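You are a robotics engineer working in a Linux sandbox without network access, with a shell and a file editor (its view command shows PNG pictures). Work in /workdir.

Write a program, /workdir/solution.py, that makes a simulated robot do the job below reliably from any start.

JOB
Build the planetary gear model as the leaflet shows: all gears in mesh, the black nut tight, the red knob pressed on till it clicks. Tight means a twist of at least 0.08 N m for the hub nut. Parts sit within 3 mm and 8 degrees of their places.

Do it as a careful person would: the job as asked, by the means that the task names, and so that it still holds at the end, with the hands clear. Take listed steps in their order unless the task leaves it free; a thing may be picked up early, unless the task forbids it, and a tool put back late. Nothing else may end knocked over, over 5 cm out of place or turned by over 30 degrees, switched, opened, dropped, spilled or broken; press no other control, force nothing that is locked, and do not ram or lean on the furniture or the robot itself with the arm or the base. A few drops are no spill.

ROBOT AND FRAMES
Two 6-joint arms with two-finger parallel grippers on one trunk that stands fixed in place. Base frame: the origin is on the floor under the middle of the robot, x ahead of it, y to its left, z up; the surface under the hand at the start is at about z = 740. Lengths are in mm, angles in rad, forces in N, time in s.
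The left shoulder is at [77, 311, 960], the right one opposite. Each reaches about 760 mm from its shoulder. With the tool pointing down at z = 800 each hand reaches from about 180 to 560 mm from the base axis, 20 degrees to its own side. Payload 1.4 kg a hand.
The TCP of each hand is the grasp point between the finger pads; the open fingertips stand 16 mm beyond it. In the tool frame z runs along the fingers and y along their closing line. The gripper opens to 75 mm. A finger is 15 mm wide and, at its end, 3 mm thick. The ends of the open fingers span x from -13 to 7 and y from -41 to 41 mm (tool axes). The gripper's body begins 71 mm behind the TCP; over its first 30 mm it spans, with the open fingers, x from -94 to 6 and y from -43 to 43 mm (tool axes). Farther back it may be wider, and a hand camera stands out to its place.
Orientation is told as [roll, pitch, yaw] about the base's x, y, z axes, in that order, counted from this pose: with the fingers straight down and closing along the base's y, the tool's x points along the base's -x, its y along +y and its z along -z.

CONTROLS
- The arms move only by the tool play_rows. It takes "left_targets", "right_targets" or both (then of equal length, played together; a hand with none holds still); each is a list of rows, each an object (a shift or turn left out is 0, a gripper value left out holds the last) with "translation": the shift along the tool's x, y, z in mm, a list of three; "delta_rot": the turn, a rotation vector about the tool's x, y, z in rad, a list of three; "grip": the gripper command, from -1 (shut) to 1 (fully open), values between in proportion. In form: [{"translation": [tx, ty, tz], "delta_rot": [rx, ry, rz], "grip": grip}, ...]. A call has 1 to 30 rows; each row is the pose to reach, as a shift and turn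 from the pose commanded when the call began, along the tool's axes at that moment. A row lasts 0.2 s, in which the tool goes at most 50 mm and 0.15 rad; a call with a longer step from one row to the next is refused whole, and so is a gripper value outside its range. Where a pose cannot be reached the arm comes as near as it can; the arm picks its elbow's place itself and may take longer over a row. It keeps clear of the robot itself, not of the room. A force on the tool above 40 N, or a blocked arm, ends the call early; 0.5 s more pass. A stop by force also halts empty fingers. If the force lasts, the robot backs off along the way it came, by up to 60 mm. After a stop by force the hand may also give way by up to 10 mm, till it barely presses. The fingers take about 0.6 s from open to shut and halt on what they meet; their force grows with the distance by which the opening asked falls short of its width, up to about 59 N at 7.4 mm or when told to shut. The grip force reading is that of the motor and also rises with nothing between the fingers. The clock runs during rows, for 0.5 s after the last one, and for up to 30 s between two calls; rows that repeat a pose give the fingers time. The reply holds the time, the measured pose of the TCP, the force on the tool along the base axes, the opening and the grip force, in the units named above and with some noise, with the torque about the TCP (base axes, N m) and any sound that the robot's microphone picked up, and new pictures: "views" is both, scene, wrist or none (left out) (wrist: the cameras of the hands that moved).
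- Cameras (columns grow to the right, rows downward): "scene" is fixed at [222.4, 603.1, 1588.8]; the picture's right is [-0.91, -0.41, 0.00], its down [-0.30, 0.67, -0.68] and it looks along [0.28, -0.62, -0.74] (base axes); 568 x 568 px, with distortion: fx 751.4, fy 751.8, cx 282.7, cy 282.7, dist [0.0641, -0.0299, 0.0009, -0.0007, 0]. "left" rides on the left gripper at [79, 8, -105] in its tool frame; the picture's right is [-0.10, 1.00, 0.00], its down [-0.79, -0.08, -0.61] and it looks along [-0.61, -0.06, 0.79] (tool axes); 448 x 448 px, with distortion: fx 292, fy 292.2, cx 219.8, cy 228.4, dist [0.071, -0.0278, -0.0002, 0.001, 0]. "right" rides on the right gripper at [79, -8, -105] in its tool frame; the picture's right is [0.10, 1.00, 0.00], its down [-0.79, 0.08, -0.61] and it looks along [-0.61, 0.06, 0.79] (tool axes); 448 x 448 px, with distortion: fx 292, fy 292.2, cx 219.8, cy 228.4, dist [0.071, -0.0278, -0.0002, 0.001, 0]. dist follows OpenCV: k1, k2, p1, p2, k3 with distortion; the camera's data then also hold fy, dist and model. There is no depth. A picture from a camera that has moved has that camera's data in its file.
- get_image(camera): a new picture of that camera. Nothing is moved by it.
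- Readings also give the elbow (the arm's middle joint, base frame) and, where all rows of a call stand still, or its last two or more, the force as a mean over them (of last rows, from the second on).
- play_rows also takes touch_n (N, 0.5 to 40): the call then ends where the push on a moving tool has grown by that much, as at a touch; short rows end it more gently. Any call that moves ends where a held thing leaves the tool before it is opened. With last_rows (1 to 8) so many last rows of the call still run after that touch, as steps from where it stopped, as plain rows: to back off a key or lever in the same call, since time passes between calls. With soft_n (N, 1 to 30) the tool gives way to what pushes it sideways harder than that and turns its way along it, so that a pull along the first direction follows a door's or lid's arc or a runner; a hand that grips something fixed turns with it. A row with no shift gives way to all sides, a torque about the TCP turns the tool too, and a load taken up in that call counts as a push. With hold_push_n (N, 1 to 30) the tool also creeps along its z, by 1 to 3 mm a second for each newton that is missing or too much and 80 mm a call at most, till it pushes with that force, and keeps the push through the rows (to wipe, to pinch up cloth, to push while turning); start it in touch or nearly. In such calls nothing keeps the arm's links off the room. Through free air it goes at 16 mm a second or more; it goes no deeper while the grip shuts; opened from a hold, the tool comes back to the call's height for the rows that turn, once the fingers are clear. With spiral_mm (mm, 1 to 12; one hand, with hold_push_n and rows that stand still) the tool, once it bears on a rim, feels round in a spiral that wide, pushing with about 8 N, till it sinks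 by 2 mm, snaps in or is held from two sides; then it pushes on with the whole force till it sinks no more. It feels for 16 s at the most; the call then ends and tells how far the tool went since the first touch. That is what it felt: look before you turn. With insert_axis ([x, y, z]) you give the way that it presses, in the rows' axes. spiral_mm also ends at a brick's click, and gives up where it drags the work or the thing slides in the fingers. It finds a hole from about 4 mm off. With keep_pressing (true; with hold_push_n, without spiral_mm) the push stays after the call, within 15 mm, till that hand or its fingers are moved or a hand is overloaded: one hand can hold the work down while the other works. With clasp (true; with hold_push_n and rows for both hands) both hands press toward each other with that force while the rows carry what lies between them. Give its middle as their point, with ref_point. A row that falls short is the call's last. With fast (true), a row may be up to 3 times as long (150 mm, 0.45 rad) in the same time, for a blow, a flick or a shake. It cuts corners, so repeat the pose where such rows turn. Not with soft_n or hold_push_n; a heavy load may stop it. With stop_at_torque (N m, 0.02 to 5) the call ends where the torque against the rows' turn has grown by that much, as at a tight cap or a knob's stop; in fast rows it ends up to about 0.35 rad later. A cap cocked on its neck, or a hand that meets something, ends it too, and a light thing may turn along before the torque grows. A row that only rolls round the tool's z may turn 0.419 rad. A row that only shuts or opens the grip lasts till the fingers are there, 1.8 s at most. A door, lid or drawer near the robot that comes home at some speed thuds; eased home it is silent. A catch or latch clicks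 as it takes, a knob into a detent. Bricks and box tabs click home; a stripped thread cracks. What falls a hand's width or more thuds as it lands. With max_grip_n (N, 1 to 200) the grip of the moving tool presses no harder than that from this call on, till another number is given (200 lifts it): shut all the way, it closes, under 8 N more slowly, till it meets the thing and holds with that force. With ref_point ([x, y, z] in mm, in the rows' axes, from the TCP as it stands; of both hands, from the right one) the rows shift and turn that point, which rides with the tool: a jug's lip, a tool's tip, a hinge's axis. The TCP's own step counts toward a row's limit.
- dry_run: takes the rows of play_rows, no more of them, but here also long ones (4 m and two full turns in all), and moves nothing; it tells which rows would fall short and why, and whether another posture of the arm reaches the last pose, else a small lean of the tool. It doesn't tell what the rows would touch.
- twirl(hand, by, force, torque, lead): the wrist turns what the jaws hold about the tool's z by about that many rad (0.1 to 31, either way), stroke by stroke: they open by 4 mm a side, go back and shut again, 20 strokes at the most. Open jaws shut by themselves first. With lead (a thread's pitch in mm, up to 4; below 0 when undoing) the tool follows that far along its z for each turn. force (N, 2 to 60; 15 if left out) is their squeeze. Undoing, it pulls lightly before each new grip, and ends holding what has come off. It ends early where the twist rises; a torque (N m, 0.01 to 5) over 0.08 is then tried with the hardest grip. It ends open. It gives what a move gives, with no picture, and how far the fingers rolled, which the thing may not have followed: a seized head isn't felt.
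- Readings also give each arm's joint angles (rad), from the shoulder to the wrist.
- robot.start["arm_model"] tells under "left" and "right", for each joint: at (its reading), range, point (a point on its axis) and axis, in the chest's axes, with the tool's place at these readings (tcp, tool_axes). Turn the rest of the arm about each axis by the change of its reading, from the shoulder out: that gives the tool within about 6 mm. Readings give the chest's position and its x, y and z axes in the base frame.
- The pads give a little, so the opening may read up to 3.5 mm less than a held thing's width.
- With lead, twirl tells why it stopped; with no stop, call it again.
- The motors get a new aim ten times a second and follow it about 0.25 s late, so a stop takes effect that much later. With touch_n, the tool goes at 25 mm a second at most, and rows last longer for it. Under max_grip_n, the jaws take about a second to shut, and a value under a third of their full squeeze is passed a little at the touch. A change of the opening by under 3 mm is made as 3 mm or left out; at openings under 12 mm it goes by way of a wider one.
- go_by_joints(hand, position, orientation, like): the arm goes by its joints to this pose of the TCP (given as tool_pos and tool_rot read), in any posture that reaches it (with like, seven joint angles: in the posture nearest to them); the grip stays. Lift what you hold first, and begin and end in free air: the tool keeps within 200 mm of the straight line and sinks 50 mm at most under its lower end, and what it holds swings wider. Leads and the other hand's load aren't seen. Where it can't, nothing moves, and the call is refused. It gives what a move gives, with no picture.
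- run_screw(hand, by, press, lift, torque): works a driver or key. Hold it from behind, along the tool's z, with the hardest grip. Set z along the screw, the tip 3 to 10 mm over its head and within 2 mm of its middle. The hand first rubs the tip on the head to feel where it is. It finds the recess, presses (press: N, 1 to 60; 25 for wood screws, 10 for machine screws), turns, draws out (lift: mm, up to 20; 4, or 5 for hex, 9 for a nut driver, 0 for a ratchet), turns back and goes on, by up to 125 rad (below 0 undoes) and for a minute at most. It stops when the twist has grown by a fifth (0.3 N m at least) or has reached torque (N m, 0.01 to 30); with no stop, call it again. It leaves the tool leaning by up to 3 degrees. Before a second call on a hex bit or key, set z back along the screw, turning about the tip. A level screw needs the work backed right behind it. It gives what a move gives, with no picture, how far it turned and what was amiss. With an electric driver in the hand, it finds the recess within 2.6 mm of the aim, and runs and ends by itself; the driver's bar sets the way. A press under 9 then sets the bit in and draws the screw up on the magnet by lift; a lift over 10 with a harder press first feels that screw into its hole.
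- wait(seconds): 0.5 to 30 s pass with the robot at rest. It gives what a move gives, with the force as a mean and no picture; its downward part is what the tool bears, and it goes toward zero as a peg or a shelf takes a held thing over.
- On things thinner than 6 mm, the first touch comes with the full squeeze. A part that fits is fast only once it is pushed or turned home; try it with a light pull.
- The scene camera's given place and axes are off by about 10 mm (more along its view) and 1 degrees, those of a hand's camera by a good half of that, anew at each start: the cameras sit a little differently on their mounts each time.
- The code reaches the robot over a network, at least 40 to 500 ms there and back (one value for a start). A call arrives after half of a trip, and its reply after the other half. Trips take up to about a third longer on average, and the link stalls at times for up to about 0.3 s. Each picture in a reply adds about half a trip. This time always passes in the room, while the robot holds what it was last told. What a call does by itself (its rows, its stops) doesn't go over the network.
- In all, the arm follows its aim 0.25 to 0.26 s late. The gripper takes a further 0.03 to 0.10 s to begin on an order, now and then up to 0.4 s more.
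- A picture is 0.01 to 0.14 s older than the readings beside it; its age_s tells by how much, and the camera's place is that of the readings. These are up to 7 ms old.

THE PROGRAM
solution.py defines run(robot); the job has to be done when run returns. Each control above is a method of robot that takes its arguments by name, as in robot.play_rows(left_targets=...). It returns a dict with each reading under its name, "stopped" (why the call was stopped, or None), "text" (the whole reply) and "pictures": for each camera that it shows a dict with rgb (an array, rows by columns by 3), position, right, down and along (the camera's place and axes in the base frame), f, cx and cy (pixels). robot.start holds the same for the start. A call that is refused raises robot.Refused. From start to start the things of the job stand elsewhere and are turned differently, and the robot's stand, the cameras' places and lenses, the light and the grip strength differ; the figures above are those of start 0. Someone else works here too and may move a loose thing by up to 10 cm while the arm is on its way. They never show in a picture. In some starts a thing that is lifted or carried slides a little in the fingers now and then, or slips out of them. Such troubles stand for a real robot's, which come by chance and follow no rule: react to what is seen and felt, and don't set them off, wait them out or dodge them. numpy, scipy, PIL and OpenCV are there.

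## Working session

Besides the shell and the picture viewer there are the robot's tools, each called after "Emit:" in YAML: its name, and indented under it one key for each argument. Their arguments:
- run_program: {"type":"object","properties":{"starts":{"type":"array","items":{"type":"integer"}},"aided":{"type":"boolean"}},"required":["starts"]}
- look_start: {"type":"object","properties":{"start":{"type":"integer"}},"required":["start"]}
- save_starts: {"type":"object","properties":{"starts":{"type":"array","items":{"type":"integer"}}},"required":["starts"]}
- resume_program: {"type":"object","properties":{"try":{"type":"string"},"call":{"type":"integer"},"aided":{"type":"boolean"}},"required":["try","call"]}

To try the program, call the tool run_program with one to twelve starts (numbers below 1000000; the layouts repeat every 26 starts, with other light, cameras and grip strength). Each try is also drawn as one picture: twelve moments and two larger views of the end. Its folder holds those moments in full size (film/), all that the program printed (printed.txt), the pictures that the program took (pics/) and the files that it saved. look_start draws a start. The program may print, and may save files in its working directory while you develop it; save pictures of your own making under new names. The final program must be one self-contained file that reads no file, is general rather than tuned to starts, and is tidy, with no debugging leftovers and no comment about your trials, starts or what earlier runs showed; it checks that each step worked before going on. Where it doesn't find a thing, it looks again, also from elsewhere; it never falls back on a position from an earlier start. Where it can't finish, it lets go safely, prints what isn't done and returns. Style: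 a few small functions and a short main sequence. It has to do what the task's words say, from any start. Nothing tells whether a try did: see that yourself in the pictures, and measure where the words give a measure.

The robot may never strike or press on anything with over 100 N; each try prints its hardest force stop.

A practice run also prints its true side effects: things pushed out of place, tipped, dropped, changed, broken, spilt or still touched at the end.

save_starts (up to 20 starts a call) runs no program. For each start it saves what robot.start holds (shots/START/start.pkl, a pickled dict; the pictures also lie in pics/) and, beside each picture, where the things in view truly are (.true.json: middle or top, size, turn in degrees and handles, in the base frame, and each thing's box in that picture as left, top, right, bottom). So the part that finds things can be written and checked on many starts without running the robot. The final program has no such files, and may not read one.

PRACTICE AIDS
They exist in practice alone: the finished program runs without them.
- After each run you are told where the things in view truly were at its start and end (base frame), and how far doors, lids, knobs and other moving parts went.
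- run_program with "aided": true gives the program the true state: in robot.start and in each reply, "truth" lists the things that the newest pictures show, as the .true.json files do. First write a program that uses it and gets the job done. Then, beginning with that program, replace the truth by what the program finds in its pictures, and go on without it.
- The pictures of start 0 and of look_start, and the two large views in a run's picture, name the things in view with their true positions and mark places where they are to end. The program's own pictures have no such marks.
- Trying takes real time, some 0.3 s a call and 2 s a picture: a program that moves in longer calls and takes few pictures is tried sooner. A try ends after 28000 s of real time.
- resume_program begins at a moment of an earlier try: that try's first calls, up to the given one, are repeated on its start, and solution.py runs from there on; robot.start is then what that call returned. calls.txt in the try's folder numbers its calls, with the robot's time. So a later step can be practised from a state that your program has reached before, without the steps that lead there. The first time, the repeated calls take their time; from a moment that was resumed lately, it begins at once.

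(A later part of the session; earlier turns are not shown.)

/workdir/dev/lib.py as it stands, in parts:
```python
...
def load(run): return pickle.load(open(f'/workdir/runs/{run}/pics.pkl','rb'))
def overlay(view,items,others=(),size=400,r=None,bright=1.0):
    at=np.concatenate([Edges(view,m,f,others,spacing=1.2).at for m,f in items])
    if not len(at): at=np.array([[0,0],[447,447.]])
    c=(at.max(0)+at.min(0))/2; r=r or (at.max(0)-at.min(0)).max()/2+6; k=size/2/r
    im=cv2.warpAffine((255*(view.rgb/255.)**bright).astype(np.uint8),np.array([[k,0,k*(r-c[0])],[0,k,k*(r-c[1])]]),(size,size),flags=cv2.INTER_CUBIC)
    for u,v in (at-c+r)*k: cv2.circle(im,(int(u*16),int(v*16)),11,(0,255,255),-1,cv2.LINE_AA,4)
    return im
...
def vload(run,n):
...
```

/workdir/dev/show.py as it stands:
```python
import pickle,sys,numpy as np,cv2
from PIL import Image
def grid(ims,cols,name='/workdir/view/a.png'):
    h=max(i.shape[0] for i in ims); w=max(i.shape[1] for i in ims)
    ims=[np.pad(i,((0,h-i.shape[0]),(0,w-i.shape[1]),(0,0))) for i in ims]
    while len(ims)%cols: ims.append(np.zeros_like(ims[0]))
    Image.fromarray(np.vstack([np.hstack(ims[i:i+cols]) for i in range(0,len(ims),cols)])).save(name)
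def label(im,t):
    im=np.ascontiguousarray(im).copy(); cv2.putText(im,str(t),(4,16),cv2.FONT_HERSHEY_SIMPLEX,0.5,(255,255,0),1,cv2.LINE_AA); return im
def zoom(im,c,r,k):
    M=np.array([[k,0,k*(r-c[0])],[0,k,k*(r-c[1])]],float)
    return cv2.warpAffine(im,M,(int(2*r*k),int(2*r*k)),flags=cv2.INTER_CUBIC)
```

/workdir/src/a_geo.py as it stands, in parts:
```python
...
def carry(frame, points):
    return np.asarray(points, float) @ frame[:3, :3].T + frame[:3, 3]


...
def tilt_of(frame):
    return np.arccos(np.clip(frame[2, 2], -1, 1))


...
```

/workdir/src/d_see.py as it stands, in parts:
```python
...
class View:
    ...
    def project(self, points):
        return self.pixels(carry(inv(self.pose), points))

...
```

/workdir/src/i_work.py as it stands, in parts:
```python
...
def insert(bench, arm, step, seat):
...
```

```bash
cd /workdir && grep "press \|seated\|plan \|MISHAP\|checkpoint\|shut\|robot:" runs/017_start3/printed.txt | cut -c1-165 | sed -n 18,125p
```

```text
 228 c121     press 0.7 [-0.  -0.4 -0.4  0.7  0.6 -0.7] TRUE-me [ 1.5 10.4  0.7] foot [755.0, 762.0] tilt 0 yaw -108.0
 234 c123     press 1 [ 0.1 -0.3 -0.4  0.1  0.3 -0.7] TRUE-me [1.5 9.7 1.4] foot [755.0, 762.0] tilt 0 yaw -108.0
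 238 c126    seated 47 bearing [ 0.1 -0.3 -0.8  0.5  0.3 -2.3] 0.55 TRUE-me [ 2.5 11.   1.1] foot [755.0, 762.0] tilt 0 yaw -108.0
 238 c126  checkpoint bearing
 238 c126  plan bearing left final cost 2.32 tilt 0.43 rolls [-0.7, -0.1]
 245 c131  plan bearing left final cost 2.19 tilt 0.44 rolls [1.7, -0.1]
 260 c137     shut 20.4 21
 277 c145     press 0.1 [-0.8  0.1 24.7  0.2  0.3 -0.4] TRUE-me [ 0.7  8.9 -0.1] foot [779.0, 786.0] tilt 1 yaw 133.0
 283 c147     press 0.25 [-0.1  0.2 18.2  1.5  0.6 -0.4] TRUE-me [ 0.9  8.7 -0.3] foot [772.0, 780.0] tilt 1 yaw 133.0
 289 c149     press 0.45 [-0.4  0.3  6.   0.5  0.6 -0.6] TRUE-me [ 1.2  8.8 -0.7] foot [760.0, 768.0] tilt 2 yaw 133.0
 296 c151     press 0.7 [-0.5  0.2  0.6  0.4  1.  -0.6] TRUE-me [ 1.5  8.9 -0.5] foot [755.0, 763.0] tilt 3 yaw 133.0
 302 c153     press 1 [-0.6  0.2  0.7  0.1  0.7 -0.2] TRUE-me [1.7 8.2 0.1] foot [755.0, 763.0] tilt 4 yaw 133.0
 306 c156    seated 57 bearing [-0.1 -0.3  0.1  0.1  0.1 -0.5] 0.52 TRUE-me [1.5 8.9 0.6] foot [755.0, 763.0] tilt 4 yaw 133.0
 306 c156  checkpoint planet
 306 c156  plan planet right [ 410. -340.  740.] cost 3.30 tilt 0.60 rolls [-0.1, 0.4]
 318 c162  plan planet right [ 410. -340.  740.] cost 2.95 tilt 0.60 rolls [-0.1, 0.4]
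 329 c168     shut 38.8 39.7
 346 c176  plan planet right final cost 0.21 tilt 0.00 rolls [-0.1, 0.3]
 350 c179  plan planet right final cost 0.14 tilt 0.01 rolls [-0.1, 0.3]
 361 c185     shut 38.8 39.7
 377 c194     press 0.1 [ 0.2  0.2  7.1  0.3 -0.3  0.1] TRUE-me [ 2.4  9.7 -1.6] foot [761.0, 776.0] tilt 0 yaw 163.0
 384 c196     press 0.25 [ 0.1 -0.5  1.3 -0.1  0.2 -0.6] TRUE-me [ 2.2  9.5 -0.3] foot [755.0, 771.0] tilt 1 yaw 162.0
 390 c198     press 0.45 [-0.  -0.6  1.4 -0.3  0.  -0.8] TRUE-me [ 2.5  9.2 -0.4] foot [755.0, 771.0] tilt 1 yaw 162.0
 393 c201    seated 68 planet [ 0.1 -0.3  1.1  0.5  0.1 29.1] 0.42 TRUE-me [ 3.2  9.6 -1.4] foot [755.0, 771.0] tilt 1 yaw 162.0
 393 c201  checkpoint planet
 393 c201  plan planet left final cost 0.78 tilt 0.00 rolls [1.6, 0.6]
 407 c207  plan planet left final cost 0.68 tilt 0.00 rolls [1.7, 0.6]
 417 c213     shut 38.8 39.7
 435 c222     press 0.1 [-0.  -0.1  6.7  0.2 -0.3 -0.1] TRUE-me [ 2.4 10.6 -1.6] foot [760.0, 776.0] tilt 0 yaw -123.0
 441 c224     press 0.25 [-0.4 -0.1  1.2  0.1  0.6 -0.6] TRUE-me [ 1.7 10.2 -0.5] foot [755.0, 771.0] tilt 1 yaw -123.0
 448 c226     press 0.45 [-0.5 -0.1  1.2  0.4  0.2 -0.5] TRUE-me [ 2.  10.2 -0.1] foot [755.0, 771.0] tilt 1 yaw -123.0
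 452 c229    seated 76 planet [-0.5 -0.   1.4  0.1 -0.  -0.5] 0.43 TRUE-me [ 2.5 10.5 -0.7] foot [755.0, 771.0] tilt 1 yaw -123.0
 452 c229  checkpoint planet
 452 c229  plan planet left [390. 420. 740.] cost 2.40 tilt 0.45 rolls [-0.1, -0.1]
 460 c234  plan planet left [390. 420. 740.] cost 2.33 tilt 0.45 rolls [-0.1, -0.1]
 470 c240     shut 38.8 39.7
 487 c248  plan planet left final cost 0.10 tilt 0.00 rolls [-0.1, -0.1]
 491 c251  plan planet left final cost 0.08 tilt 0.01 rolls [-0.1, -0.1]
 501 c257     shut 38.8 39.7
 518 c266     press 0.1 [-0.3  0.   6.7  0.5  0.6 -0.1] TRUE-me [ 1.3  9.  -1.7] foot [760.0, 777.0] tilt 1 yaw -48.0
 524 c268     press 0.25 [-0.4 -0.4  1.2 -0.  -0.1 -0.4] TRUE-me [ 1.7  9.4 -1.3] foot [755.0, 771.0] tilt 0 yaw -48.0
 531 c270     press 0.45 [-0.7 -0.3  1.1 -0.  -0.  -0.3] TRUE-me [ 2.   8.8 -1.1] foot [755.0, 771.0] tilt 0 yaw -48.0
 534 c273    seated 87 planet [-0.4 -0.1  0.9  0.2 -0.9 -0.1] 0.43 TRUE-me [ 2.3  8.8 -0.7] foot [755.0, 771.0] tilt 0 yaw -48.0
 534 c273  checkpoint sun
 534 c273  plan sun left [390. 400. 740.] cost 2.81 tilt 0.45 rolls [0.1, -0.0]
 541 c277  plan sun left [390. 420. 740.] cost 2.93 tilt 0.59 rolls [-0.1, -0.4]
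 554 c284     shut 18.0 20
 570 c292  plan sun left final cost 0.72 tilt 0.00 rolls [-0.1, -0.1]
 576 c296  plan sun left final cost 0.68 tilt 0.01 rolls [0.0, -0.1]
 588 c303     shut 18.7 20
 602 c311     press 0.1 [-0.4  0.3 35.3  0.1 -0.2  0.1] TRUE-me [ 1.6  8.7 -1.7] foot [789.0, 826.0] tilt 0 yaw 177.0
 609 c313     press 0.25 [-0.3  0.1  8.5 -0.1  0.  -0.3] TRUE-me [ 1.4  9.1 -1.6] foot [762.0, 799.0] tilt 0 yaw 177.0
 615 c315     press 0.45 [-0.3  0.1  1.7 -0.2 -0.1  0.2] TRUE-me [ 1.7  8.8 -0.9] foot [755.0, 792.0] tilt 0 yaw 178.0
 622 c317     press 0.7 [-0.8  0.7  0.8  0.   0.   0.4] TRUE-me [ 2.2  9.5 -1. ] foot [754.0, 791.0] tilt 0 yaw 178.0
 628 c319     press 1 [-0.7  0.3  0.5  0.3  0.4  1.5] TRUE-me [ 2.4  8.5 -0.8] foot [754.0, 791.0] tilt 0 yaw 179.0
 632 c322    seated 100 sun [-0.5  0.2  0.6  0.  -0.1  2. ] 0.52 TRUE-me [ 2.5  8.6 -1.2] foot [754.0, 791.0] tilt 0 yaw 179.0
 632 c322  checkpoint ring
 632 c322  plan ring right final cost 0.56 tilt 0.00 rolls [-1.6, 0.0]
 645 c328  plan ring right final cost 0.38 tilt 0.00 rolls [-1.3, -0.1]
 656 c334     shut 12.6 13.4
 674 c343     press 0.1 [ 0.9  0.6 11.8 -3.8  0.7  0.3] TRUE-me [1.6 9.9 0.1] foot [767.0, 784.0] tilt 1 yaw 123.0
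 681 c345     press 0.25 [-2.7  0.2  5.4 -2.8  0.7  3.5] TRUE-me [ 1.6 10.3 -0.4] foot [757.0, 787.0] tilt 5 yaw 126.0
 687 c347     press 0.45 [-3.5 -0.2  3.8 -2.7  1.5 -0.3] TRUE-me [ 1.4 10.4 -0.9] foot [751.0, 791.0] tilt 8 yaw 122.0
 694 c349     press 0.7 [-3.9 -1.3  4.1 -3.8  3.9 -2.1] TRUE-me [ 1.7 10.2 -0.4] foot [750.0, 793.0] tilt 9 yaw 120.0
 701 c351     press 1 [-4.9 -2.8  4.2 -6.3  6.5 -0.1] TRUE-me [ 1.8 10.8 -0.6] foot [750.0, 796.0] tilt 10 yaw 122.0
 707 c353     press 1 [-2.1  0.1 12.7 10.8  0.7 -0.3] TRUE-me [ 2.7 10.4 -0.4] foot [750.0, 798.0] tilt 11 yaw 123.0
 714 c355     press None [-2.1  1.2  8.8  6.1 -0.6  1.2] TRUE-me [ 1.7 10.6 -0.7] foot [753.0, 787.0] tilt 6 yaw 124.0
 728 c363     press 0.1 [ 0.1  0.6 13.5  0.7  0.1  0.1] TRUE-me [ 1.9  9.3 -0.2] foot [766.0, 784.0] tilt 1 yaw 122.0
 734 c365     press 0.25 [-2.2  1.5  3.4  0.7 -0.3  0.5] TRUE-me [ 2.2 10.2 -0.3] foot [756.0, 773.0] tilt 0 yaw 122.0
 741 c367     press 0.45 [-2.4  1.5  0.6  0.1 -0.3 -0.6] TRUE-me [ 1.  10.3 -0.9] foot [754.0, 770.0] tilt 0 yaw 121.0
 747 c369     press 0.7 [-2.5  1.6  0.6  0.2 -0.3 -1.3] TRUE-me [ 2.  10.3 -0.8] foot [754.0, 769.0] tilt 0 yaw 120.0
 751 c372    seated 118 ring [-2.5  1.6  0.9  0.3 -0.4 -1.2] 0.58 TRUE-me [ 2.2 10.  -1.5] foot [754.0, 769.0] tilt 0 yaw 120.0
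 751 c372  checkpoint keeper
 751 c372  plan keeper left final cost 1.22 tilt 0.00 rolls [0.1, -0.1]
 764 c378  plan keeper left final cost 0.98 tilt 0.00 rolls [0.1, -0.1]
 774 c384     shut 16.7 19
 794 c394     press 0.1 [-0.6  0.2  2.   0.5  0.2  0.1] TRUE-me [-6.6 19.5 -0.7] foot [770.0, 782.0] tilt 1 yaw 42.0
 800 c396     press 0.25 [-0.5 -0.2  2.8 -0.3 -0.  -0.3] TRUE-me [-6.4 18.8 -1.2] foot [771.0, 782.0] tilt 1 yaw 42.0
 804 c399    seated 125 keeper [-0.2 -0.   1.3 -0.2 -0.2 -0.1] 0.61 TRUE-me [-6.5 17.9 -0.6] foot [770.0, 780.0] tilt 0 yaw 42.0
 804 c399  checkpoint crank
 804 c399  plan crank left [410.4 431.8 740. ] cost 1.40 tilt 0.00 rolls [-1.6, -1.3]
 811 c403  plan crank left [349.6 448.2 740. ] cost 1.37 tilt 0.01 rolls [-1.8, 1.2]
 822 c409     shut 4.8 6
 842 c418  plan crank left final cost 0.84 tilt 0.00 rolls [0.0, -0.3]
 847 c421  plan crank left final cost 0.72 tilt 0.01 rolls [0.0, -0.3]
 857 c427     shut 21.8 26
 872 c435     press 0.1 [-0.9  0.9  0.8  1.1  0.9 -0. ] TRUE-me [ 2.7  9.  -0.9] foot [780.0, 802.0] tilt 1 yaw -61.0
 879 c437     press 0.25 [-1.   0.7  3.3  0.2 -0.2 -0.4] TRUE-me [ 1.8  9.  -1. ] foot [783.0, 804.0] tilt 1 yaw -62.0
 885 c439     press 0.45 [-0.9  0.6  1.8 -0.1  0.  -0.3] TRUE-me [ 1.5  9.1 -1.4] foot [782.0, 803.0] tilt 1 yaw -62.0
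 891 c441     press 0.7 [-1.   0.6  1.   0.2 -0.1 -0.2] TRUE-me [ 2.8  9.1 -0.9] foot [781.0, 802.0] tilt 1 yaw -61.0
 895 c444    seated 137 crank [-0.6  0.2  0.6  4.2  1.9 -2.4] 0.56 TRUE-me [ 2.7 10.1  0.1] foot [776.0, 804.0] tilt 6 yaw -64.0
 895 c444  checkpoint end
```

View /workdir/runs/017_start3/film.png

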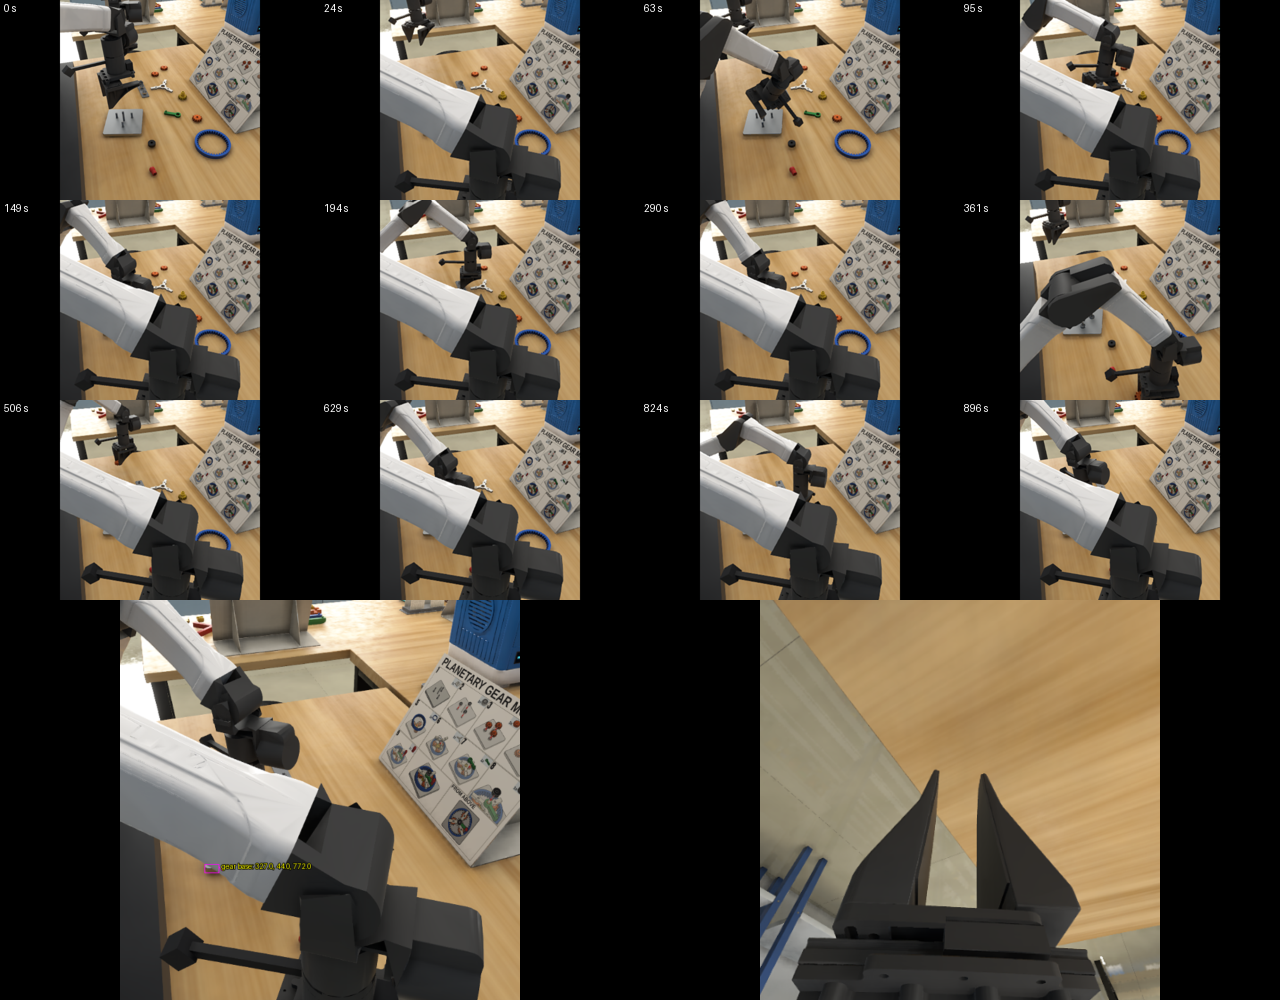

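```bash
cd /workdir && cat > /tmp/v.py <<'EOF'
import sys; sys.path.insert(0,'dev')
from lib import *
ims=[]
for n in 104,106,113,118,121,137:
    v=vload('017_start3',n)
    c=v.project(carry(v.parts[0].frame,[0,0,25]))
    ims.append(label(zoom(v.rgb,c,125,2),n))
grid(ims,3)
EOF
python /tmp/v.py; sed -n '/checkpoint ring/,/checkpoint keeper/p' runs/017_start3/printed.txt | grep "hold\|base\|land\|notic" | cut -c1-150
```

```text
 645 c328    notice ring ['0.67'] ['0.58']
 645 c328    noticed 101 ring [ 609.5 -188.9  748.7] [-2.1 -0.1  1.2] TRUE-me [ 3.5 12.9 -1.7] foot [740.0, 755.0] tilt 0 yaw 17.0
 649 c331    notice ring ['0.57'] ['0.58']
 649 c331    noticed 102 ring [ 609.1 -189.3  748.6] [-0.4 -0.4 -0.1] TRUE-me [ 3.9 13.3 -1.6] foot [740.0, 755.0] tilt 0 yaw 17.0
 652 c332     land [0.8 0.  1.3] [ 0.2  0.  -0. ] [ 1.1 -3.3 11.1 -7.5 -3.2 -0.4] [ 4.1  0.2 -4.9  0.3 -2.4  0.8]
 666 c339    hold 103 [ 0.3 -0.5  0.8  0.2 -0.1 -0.2] 0.53
 666 c339    base 103 [ 1.9  1.1 -1.2 -0.6  0.   0.3] 0.45
 670 c340     land [-0.7  0.5  0.5] [0.3 0.2 0.3] [-0.2  2.8 -3.1  1.8 -5.7 -4.7] [ 4.2 -1.  -3.7 -0.4 -0.1  2.6]
 670 c341    hold 104 [ 0. -0.  0.  0. -0. -0.] 0.54
 670 c341    base 104 [-0.1  0.6  0.3  0.1 -0.3 -0. ] 0.41
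 674 c343    hold 105 [-0.  0.  0.  0. -0. -0.] 0.55
 674 c343    base 105 [-0.   0.3  3.4  3.7 -0.7 -0. ] 0.51
 681 c345    hold 106 [-0.5 -0.1 -0.1 -0.4 -0.8 -4. ] 0.53
 681 c345    base 106 [ 0.1  0.7  3.   4.2 -1.5 -0. ] 0.48
 687 c347    hold 107 [-0.4 -0.   0.   0.4 -0.9  0. ] 0.51
 687 c347    base 107 [ 1.7  0.4  1.3  2.7 -1.9 -0.3] 0.46
 694 c349    hold 108 [-0.2  0.1 -0.3  0.1  1.5  1.7] 0.54
 694 c349    base 108 [ 0.4  2.2  0.4  2.7 -1.4  0. ] 0.48
 701 c351    hold 109 [-0.1  0.  -0.5  0.   4.2  0. ] 0.53
 701 c351    base 109 [ 1.3  2.   1.4  3.5 -1.9 -0.3] 0.47
 707 c353    hold 110 [ 0.1 -0.  -0.9  0.   8.8 -0.5] 0.52
 707 c353    base 110 [ 1.4  7.6 -1.8  4.8 -1.  -0.1] 0.33
 707 c353    base 110 [ -5.   -7.6  -8.4 -16.1   7.5   0.7] 0.42
 714 c355    hold 111 [-0.9  0.1 -0.1 -3.7 -3.8 -0.6] 0.52
 714 c355    base 111 [ 0.   0.1  0.1 -0.2  0.3 -0. ] 0.53
 720 c359    hold 112 [-0.2  0.   0.6  2.9 -0.3  1. ] 0.56
 720 c359    base 112 [-0.2 -0.6  0.8 -0.3 -0.1 -0.7] 0.51
 723 c360     land [0.3 1.1 0.1] [0.3 0.1 0.2] [ 0.2 -0.7  1.8  1.8 -5.2 -3.6] [ 4.1 -0.7 -4.5 -1.1  2.   4.1]
 723 c361    hold 113 [ 0.  -0.  -0.1  0.2 -0.1  0.1] 0.55
 723 c361    base 113 [-0.1  0.3 -0.4  0.1  0.   0. ] 0.52
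 728 c363    hold 114 [-0.1  0.  -0.2 -0.6  0.1  0.3] 0.55
 728 c363    base 114 [-0.2  0.3 -0.6  0.1  0.1  0. ] 0.51
 734 c365    hold 115 [-0.3 -0.1  0.2 -0.1 -1.1 -1.1] 0.50
 734 c365    base 115 [ 0.1 -0.7  0.2 -0.  -0.  -0. ] 0.50
 741 c367    hold 116 [-0.4 -0.   0.   0.5 -0.6 -0.1] 0.49
 741 c367    base 116 [ 0.3 -0.2  0.3  0.  -0.  -0. ] 0.51
 747 c369    hold 117 [-0.1 -0.   0.   0.4 -0.9  0.8] 0.47
 747 c369    base 117 [ 0.1 -0.1  0.  -0.  -0.  -0. ] 0.50
 751 c372    base 118 [-0.1  0.1  0.4 -0.3  0.  -0.1] 0.45
```

View /workdir/view/a.png

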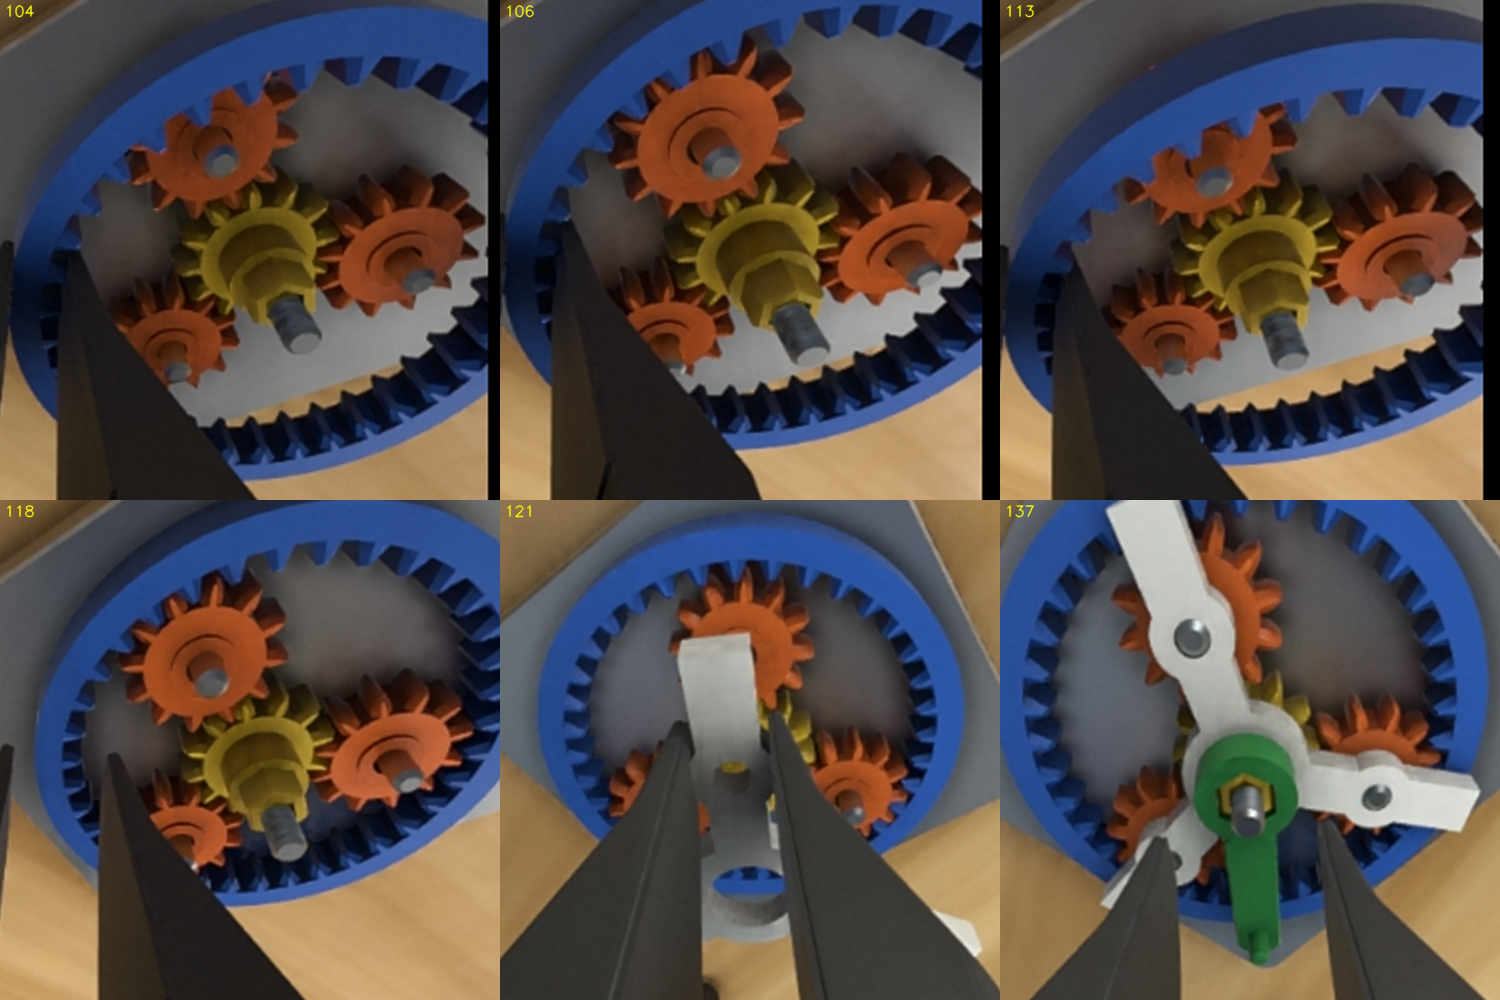

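```bash
cd /workdir && cat > /tmp/v.py <<'EOF'
import sys; sys.path.insert(0,'dev')
from lib import *
ims=[]
for n in list(range(103,119)):
    v=vload('017_start3',n)
    T=v.d['truth']
    print(n,[(t['name'][:6],t['centre'],t['tilt'],t['yaw']) for t in T if t['name'] in('gear base','ring gear')], [round(t['yaw']) for t in T if t['name'] in('planet gear','sun gear')], 'my base tilt %.1f'%np.degrees(tilt_of(v.parts[0].frame)))
for n in 104,105,106:
    v=vload('017_start3',n); w=vload('017_start3',n+1)
    others=[p.placed for p,s in zip(v.parts,v.d['seats']) if s is not None]+[v.load.placed]
    ims.append(label(overlay(v,[w.parts[0].placed],others,size=500,r=224),n))
grid(ims,3)
EOF
python /tmp/v.py
```

```text
103 [('gear b', [327.0, 45.0, 772.0], 0, 162.0), ('ring g', [324.0, 45.0, 805.0], 0, 122.0)] [-120, -62, 148, 179] my base tilt 0.3
104 [('gear b', [327.0, 45.0, 772.0], 0, 162.0), ('ring g', [329.0, 46.0, 782.0], 1, 122.0)] [-120, -62, 148, 179] my base tilt 0.4
105 [('gear b', [327.0, 45.0, 772.0], 0, 162.0), ('ring g', [329.0, 47.0, 776.0], 1, 123.0)] [-120, -62, 148, 178] my base tilt 0.3
106 [('gear b', [327.0, 45.0, 772.0], 0, 162.0), ('ring g', [325.0, 46.0, 772.0], 5, 126.0)] [-118, -56, 162, 168] my base tilt 3.6
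107 [('gear b', [327.0, 45.0, 772.0], 0, 162.0), ('ring g', [325.0, 45.0, 771.0], 8, 122.0)] [-128, -65, 151, 178] my base tilt 8.0
108 [('gear b', [327.0, 45.0, 772.0], 0, 162.0), ('ring g', [325.0, 45.0, 772.0], 9, 120.0)] [-136, -69, 145, -175] my base tilt 11.2
109 [('gear b', [327.0, 45.0, 772.0], 0, 162.0), ('ring g', [325.0, 45.0, 773.0], 10, 122.0)] [-131, -67, 149, -179] my base tilt 14.3
110 [('gear b', [327.0, 45.0, 772.0], 0, 162.0), ('ring g', [326.0, 44.0, 774.0], 11, 123.0)] [-129, -63, 152, 178] my base tilt 18.2
111 [('gear b', [327.0, 45.0, 772.0], 0, 162.0), ('ring g', [325.0, 46.0, 770.0], 6, 124.0)] [-125, -62, 156, 174] my base tilt 0.4
112 [('gear b', [327.0, 44.0, 772.0], 0, 162.0), ('ring g', [330.0, 43.0, 807.0], 3, 121.0)] [-124, -63, 154, 174] my base tilt 0.4
113 [('gear b', [327.0, 44.0, 772.0], 0, 162.0), ('ring g', [327.0, 44.0, 785.0], 1, 121.0)] [-124, -63, 154, 174] my base tilt 0.3
114 [('gear b', [327.0, 44.0, 772.0], 0, 162.0), ('ring g', [327.0, 45.0, 775.0], 1, 122.0)] [-125, -63, 154, 174] my base tilt 0.3
115 [('gear b', [327.0, 44.0, 772.0], 0, 162.0), ('ring g', [325.0, 46.0, 765.0], 0, 122.0)] [-127, -67, 152, 177] my base tilt 0.4
116 [('gear b', [327.0, 44.0, 772.0], 0, 162.0), ('ring g', [324.0, 46.0, 762.0], 0, 121.0)] [-131, -70, 149, -180] my base tilt 0.4
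117 [('gear b', [327.0, 44.0, 772.0], 0, 162.0), ('ring g', [325.0, 46.0, 762.0], 0, 120.0)] [-133, -71, 146, -178] my base tilt 0.4
118 [('gear b', [327.0, 44.0, 772.0], 0, 162.0), ('ring g', [325.0, 46.0, 762.0], 0, 120.0)] [-133, -71, 146, -178] my base tilt 0.4
```

View /workdir/view/a.png

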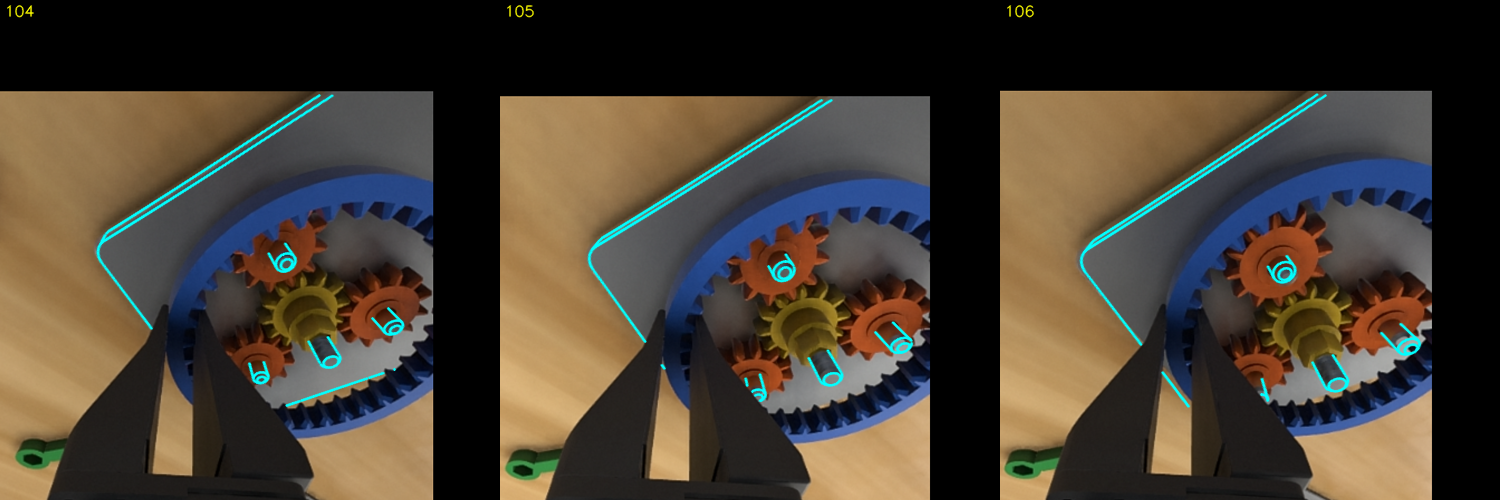

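```bash
cd /workdir && grep -v "sight \|spot \|    bearing \|rack \|notice \|land " runs/017_start15/printed.txt | cut -c1-170 | sed -n 26,85p; cat > /tmp/v.py <<'EOF'
import sys; sys.path.insert(0,'dev')
from lib import *
for n in range(28,70):
    v=vload('017_start15',n)
    print(n,int(v.d['time']),[(t['centre'],t['tilt'],t['yaw']) for t in v.d['truth'] if t['name'] in('gear base',)],end='; ')
EOF
python /tmp/v.py
```

```text
 240 c133    base 48 [-0.3 -0.5 -0.7 -0.  -0.   0. ] 0.62
 240 c133     press 0.1 [ 0.2 -0.5 24.2 -0.  -0.3  0.2] TRUE-me [4.5 2.5 1.3] foot [779.0, 787.0] tilt 2 yaw -122.0
 246 c135    hold 49 [ 0.  -0.  -0.1  0.1  0.  -0.1] 0.35
 246 c135    base 49 [ 0.1  0.2 -0.2  0.1 -0.1  0. ] 0.61
 246 c135     press 0.25 [-0.1 -0.2 20.7 -0.3  0.5 -0.3] TRUE-me [4.5 2.  1.1] foot [775.0, 783.0] tilt 2 yaw -122.0
 253 c137    hold 50 [-0.1 -0.   0.1 -0.   0.1 -0.3] 0.39
 253 c137    base 50 [ 0.1 -0.   0.7  0.   0.  -0. ] 0.61
 253 c137     press 0.45 [ 0.2  0.1 10.9  0.1 -0.  -0.4] TRUE-me [4.2 1.8 1.2] foot [766.0, 773.0] tilt 2 yaw -123.0
 259 c139    hold 51 [-0.1 -0.  -0.  -0.   0.4 -0.1] 0.35
 259 c139    base 51 [-1.1  0.7  0.6  0.1  0.3 -0. ] 0.61
 259 c139     press 0.7 [-0.2 -0.4 -0.  -0.   0.5 -0.7] TRUE-me [4.6 1.5 0.7] foot [755.0, 762.0] tilt 1 yaw -123.0
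 265 c141    hold 52 [-0.1  0.  -0.1 -0.1  0.7  0. ] 0.36
 265 c141    base 52 [-0.   0.5 -0.6  0.1 -0.   0.1] 0.61
 265 c141     press 1 [-0.1 -0.4 -0.1  0.3  0.4 -0.7] TRUE-me [4.5 1.1 1.3] foot [755.0, 762.0] tilt 0 yaw -123.0
 268 c144    base 53 [ 1.1  0.8  0.8 -0.   0.   0.1] 0.61
 268 c144    seated 53 bearing [-0.2 -0.3 -0.2  0.6  0.1 -0.3] 0.47 TRUE-me [3.6 0.2 0.5] foot [755.0, 762.0] tilt 0 yaw -123.0
 268 c144  checkpoint bearing
 268 c144  plan bearing left final cost 1.44 tilt 0.03 rolls [-0.1, -0.2]
 273 c148    noticed 54 bearing [455.9 259.8 752.9] [-1.3  0.2  0.8] TRUE-me [4.1 0.2 2.1] foot [752.0, 759.0] tilt 0 yaw -90.0
 273 c148  plan bearing left final cost 1.37 tilt 0.02 rolls [-0.1, -0.2]
 276 c151    noticed 55 bearing [457.2 259.5 752.2] [ 1.3 -0.3 -0.8] TRUE-me [2.8 0.5 2.8] foot [752.0, 759.0] tilt 0 yaw -90.0
 282 c153     sink [0.  0.  0.8] [-0.   0.2  0.1]
 283 c154     shut 20.9 21
 289 c158    hold 56 [ 0.6 -0.4 -0.2 -0.1  0.5 -0. ] 0.42
 289 c158    base 56 [ 1.5 -0.2 -0.3 -0.7 -0.5  0.1] 0.65
 293 c160    hold 57 [ 0.2  0.  -0.3 -0.   0.3 -0.1] 0.41
 293 c160    base 57 [-1.6 -1.   0.   0.4  0.2 -0.3] 0.56
 296 c162    hold 58 [ 0.3 -0.1 -0.4 -0.1 -0.3  0. ] 0.34
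 296 c162    base 58 [-0.4  0.3 -0.7 -0.   0.   0. ] 0.53
 296 c162     press 0.1 [-0.2  0.5 24.1 -0.4 -0.1 -0.1] TRUE-me [4.8 1.5 1. ] foot [779.0, 786.0] tilt 1 yaw -137.0
 303 c164    hold 59 [ 0.1  0.  -0.2 -0.1  0.1 -0.1] 0.32
 303 c164    base 59 [ 0.7 -1.6  0.9 -3.2 -0.9  0.3] 0.58
 303 c164     press 0.25 [ 0.3  1.1 20.6  4.1  0.7 -0.7] TRUE-me [5.1 0.9 0.7] foot [774.0, 781.0] tilt 1 yaw -137.0
 309 c166    hold 60 [ 0.1  0.  -0.4 -0.1 -0.3 -0.1] 0.36
 309 c166    base 60 [ 0.1 -1.   4.  -1.9 -0.   0.7] 0.41
 309 c166     press 0.45 [-0.2  1.5  3.9  1.8 -0.  -1.2] TRUE-me [ 4.9  1.  -0.5] foot [758.0, 767.0] tilt 4 yaw -137.0
 315 c168    hold 61 [ 0.2 -0.  -0.3 -0.1  0.2 -0. ] 0.35
 315 c168    base 61 [ 0.  -0.3  0.2 -1.2 -0.   0.3] 0.38
 315 c168     press 0.7 [-0.4  2.1  0.9  1.8  0.3 -1.2] TRUE-me [ 5.2  0.5 -1.1] foot [754.0, 764.0] tilt 5 yaw -137.0
 321 c170    hold 62 [ 0.1  0.  -0.2 -0.1 -0.1  0.1] 0.33
 321 c170    base 62 [-0.5 -0.5  2.7 -4.8 -0.9 -0.5] 0.48
 321 c170     press 1 [-0.3  2.   0.9  5.5  0.6 -0.5] TRUE-me [ 5.5  0.1 -0.6] foot [754.0, 764.0] tilt 6 yaw -137.0
 324 c173    base 63 [ 0.6  1.3 -3.5  2.2 -0.6  0.3] 0.48
 324 c173    seated 63 bearing [ 0.3  0.2  2.3  0.   0.  -2.5] 0.38 TRUE-me [4.6 0.7 0.4] foot [754.0, 764.0] tilt 6 yaw -137.0
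 324 c173  checkpoint bearing
 324 c173  plan bearing left [390. 420. 740.] cost 0.95 tilt 0.02 rolls [-0.3, -0.1]
 330 c177    noticed 64 bearing [455.2 312.4 753. ] [-1.3  0.5  1. ] TRUE-me [ 4.8 -0.4  2. ] foot [752.0, 759.0] tilt 0 yaw -90.0
 330 c177  plan bearing left [390. 420. 740.] cost 0.87 tilt 0.03 rolls [-0.3, -0.1]
 333 c180    noticed 65 bearing [457.  311.7 752.5] [ 1.8 -0.7 -0.5] TRUE-me [3.  0.3 2.5] foot [752.0, 759.0] tilt 0 yaw -90.0
 340 c182     sink [-0.6  0.5 -0.7] [-0.1  0.4 -0.1]
 341 c183     shut 20.9 21
 348 c188    hold 66 [ 0.9 -0.4 -0.2 -0.   0.2 -0.1] 0.38
 351 c189     put [ 1.   0.8  1.9  0.  -0.  -0. ]
 354 c191  plan bearing left [370. 460. 740.] cost 0.12 tilt 0.00 rolls [-0.1, -0.2]
 357 c194    noticed 67 planet [343.2 342.2 746.7] [-0.4  0.1 -1.3] TRUE-me [ 5.8 -1.2  1.3] foot [740.0, 755.0] tilt 0 yaw -35.0
 357 c194    noticed 67 bearing [386.  420.5 743.2] [-3.   1.3 -0.3] TRUE-me [ 7.  -1.5 -0.2] foot [740.0, 747.0] tilt 0 yaw -61.0
 357 c194  plan bearing left [370. 460. 740.] cost 0.12 tilt 0.00 rolls [-0.1, -0.2]
 360 c197    noticed 68 planet [345.3 341.7 746. ] [ 2.1 -0.4 -0.7] TRUE-me [ 3.7 -0.7  2. ] foot [740.0, 755.0] tilt 0 yaw -35.0
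 360 c197    noticed 68 bearing [389.3 419.8 741.1] [ 3.3 -0.7 -2.1] TRUE-me [ 3.7 -0.8  1.9] foot [740.0, 747.0] tilt 0 yaw -61.0
 366 c199     sink [ 1.2  0.6 -0.1] [ 0.2 -0.3  0.1]
28 120 [([277.0, 23.0, 772.0], 0, -131.0)]; 29 124 [([277.0, 23.0, 772.0], 0, -131.0)]; 30 153 [([334.0, 22.0, 772.0], 0, -91.0)]; 31 156 [([334.0, 22.0, 772.0], 0, -91.0)]; 32 160 [([334.0, 22.0, 772.0], 0, -91.0)]; 33 163 [([334.0, 22.0, 772.0], 0, -91.0)]; 34 166 [([334.0, 22.0, 772.0], 0, -91.0)]; 35 169 [([334.0, 22.0, 772.0], 0, -91.0)]; 36 172 [([334.0, 22.0, 772.0], 0, -91.0)]; 37 186 [([334.0, 22.0, 772.0], 0, -91.0)]; 38 189 [([334.0, 22.0, 772.0], 0, -91.0)]; 39 192 [([334.0, 22.0, 772.0], 0, -91.0)]; 40 195 [([334.0, 22.0, 772.0], 0, -91.0)]; 41 199 [([334.0, 22.0, 772.0], 0, -91.0)]; 42 202 [([334.0, 22.0, 772.0], 0, -91.0)]; 43 206 [([334.0, 22.0, 772.0], 0, -91.0)]; 44 216 [([334.0, 22.0, 772.0], 0, -91.0)]; 45 219 [([334.0, 22.0, 772.0], 0, -91.0)]; 46 233 [([334.0, 22.0, 772.0], 0, -91.0)]; 47 236 [([334.0, 22.0, 772.0], 0, -91.0)]; 48 240 [([334.0, 22.0, 772.0], 0, -91.0)]; 49 246 [([334.0, 22.0, 772.0], 0, -91.0)]; 50 253 [([334.0, 22.0, 772.0], 0, -91.0)]; 51 259 [([334.0, 22.0, 772.0], 0, -91.0)]; 52 265 [([334.0, 22.0, 772.0], 0, -91.0)]; 53 268 [([334.0, 22.0, 772.0], 0, -91.0)]; 54 273 [([334.0, 22.0, 772.0], 0, -91.0)]; 55 276 [([334.0, 22.0, 772.0], 0, -91.0)]; 56 289 [([334.0, 22.0, 772.0], 0, -91.0)]; 57 293 [([334.0, 22.0, 772.0], 0, -91.0)]; 58 296 [([334.0, 22.0, 772.0], 0, -91.0)]; 59 303 [([334.0, 22.0, 772.0], 0, -91.0)]; 60 309 [([334.0, 22.0, 772.0], 0, -91.0)]; 61 315 [([334.0, 22.0, 772.0], 0, -91.0)]; 62 321 [([334.0, 22.0, 772.0], 0, -91.0)]; 63 324 [([334.0, 22.0, 772.0], 0, -91.0)]; 64 330 [([334.0, 22.0, 772.0], 0, -91.0)]; 65 333 [([334.0, 22.0, 772.0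], 0, -91.0)]; 66 348 [([334.0, 22.0, 772.0], 0, -91.0)]; 67 357 [([334.0, 22.0, 772.0], 0, -91.0)]; 68 360 [([334.0, 22.0, 772.0], 0, -91.0)]; 69 371 [([334.0, 22.0, 772.0], 0, -91.0)]; 
```

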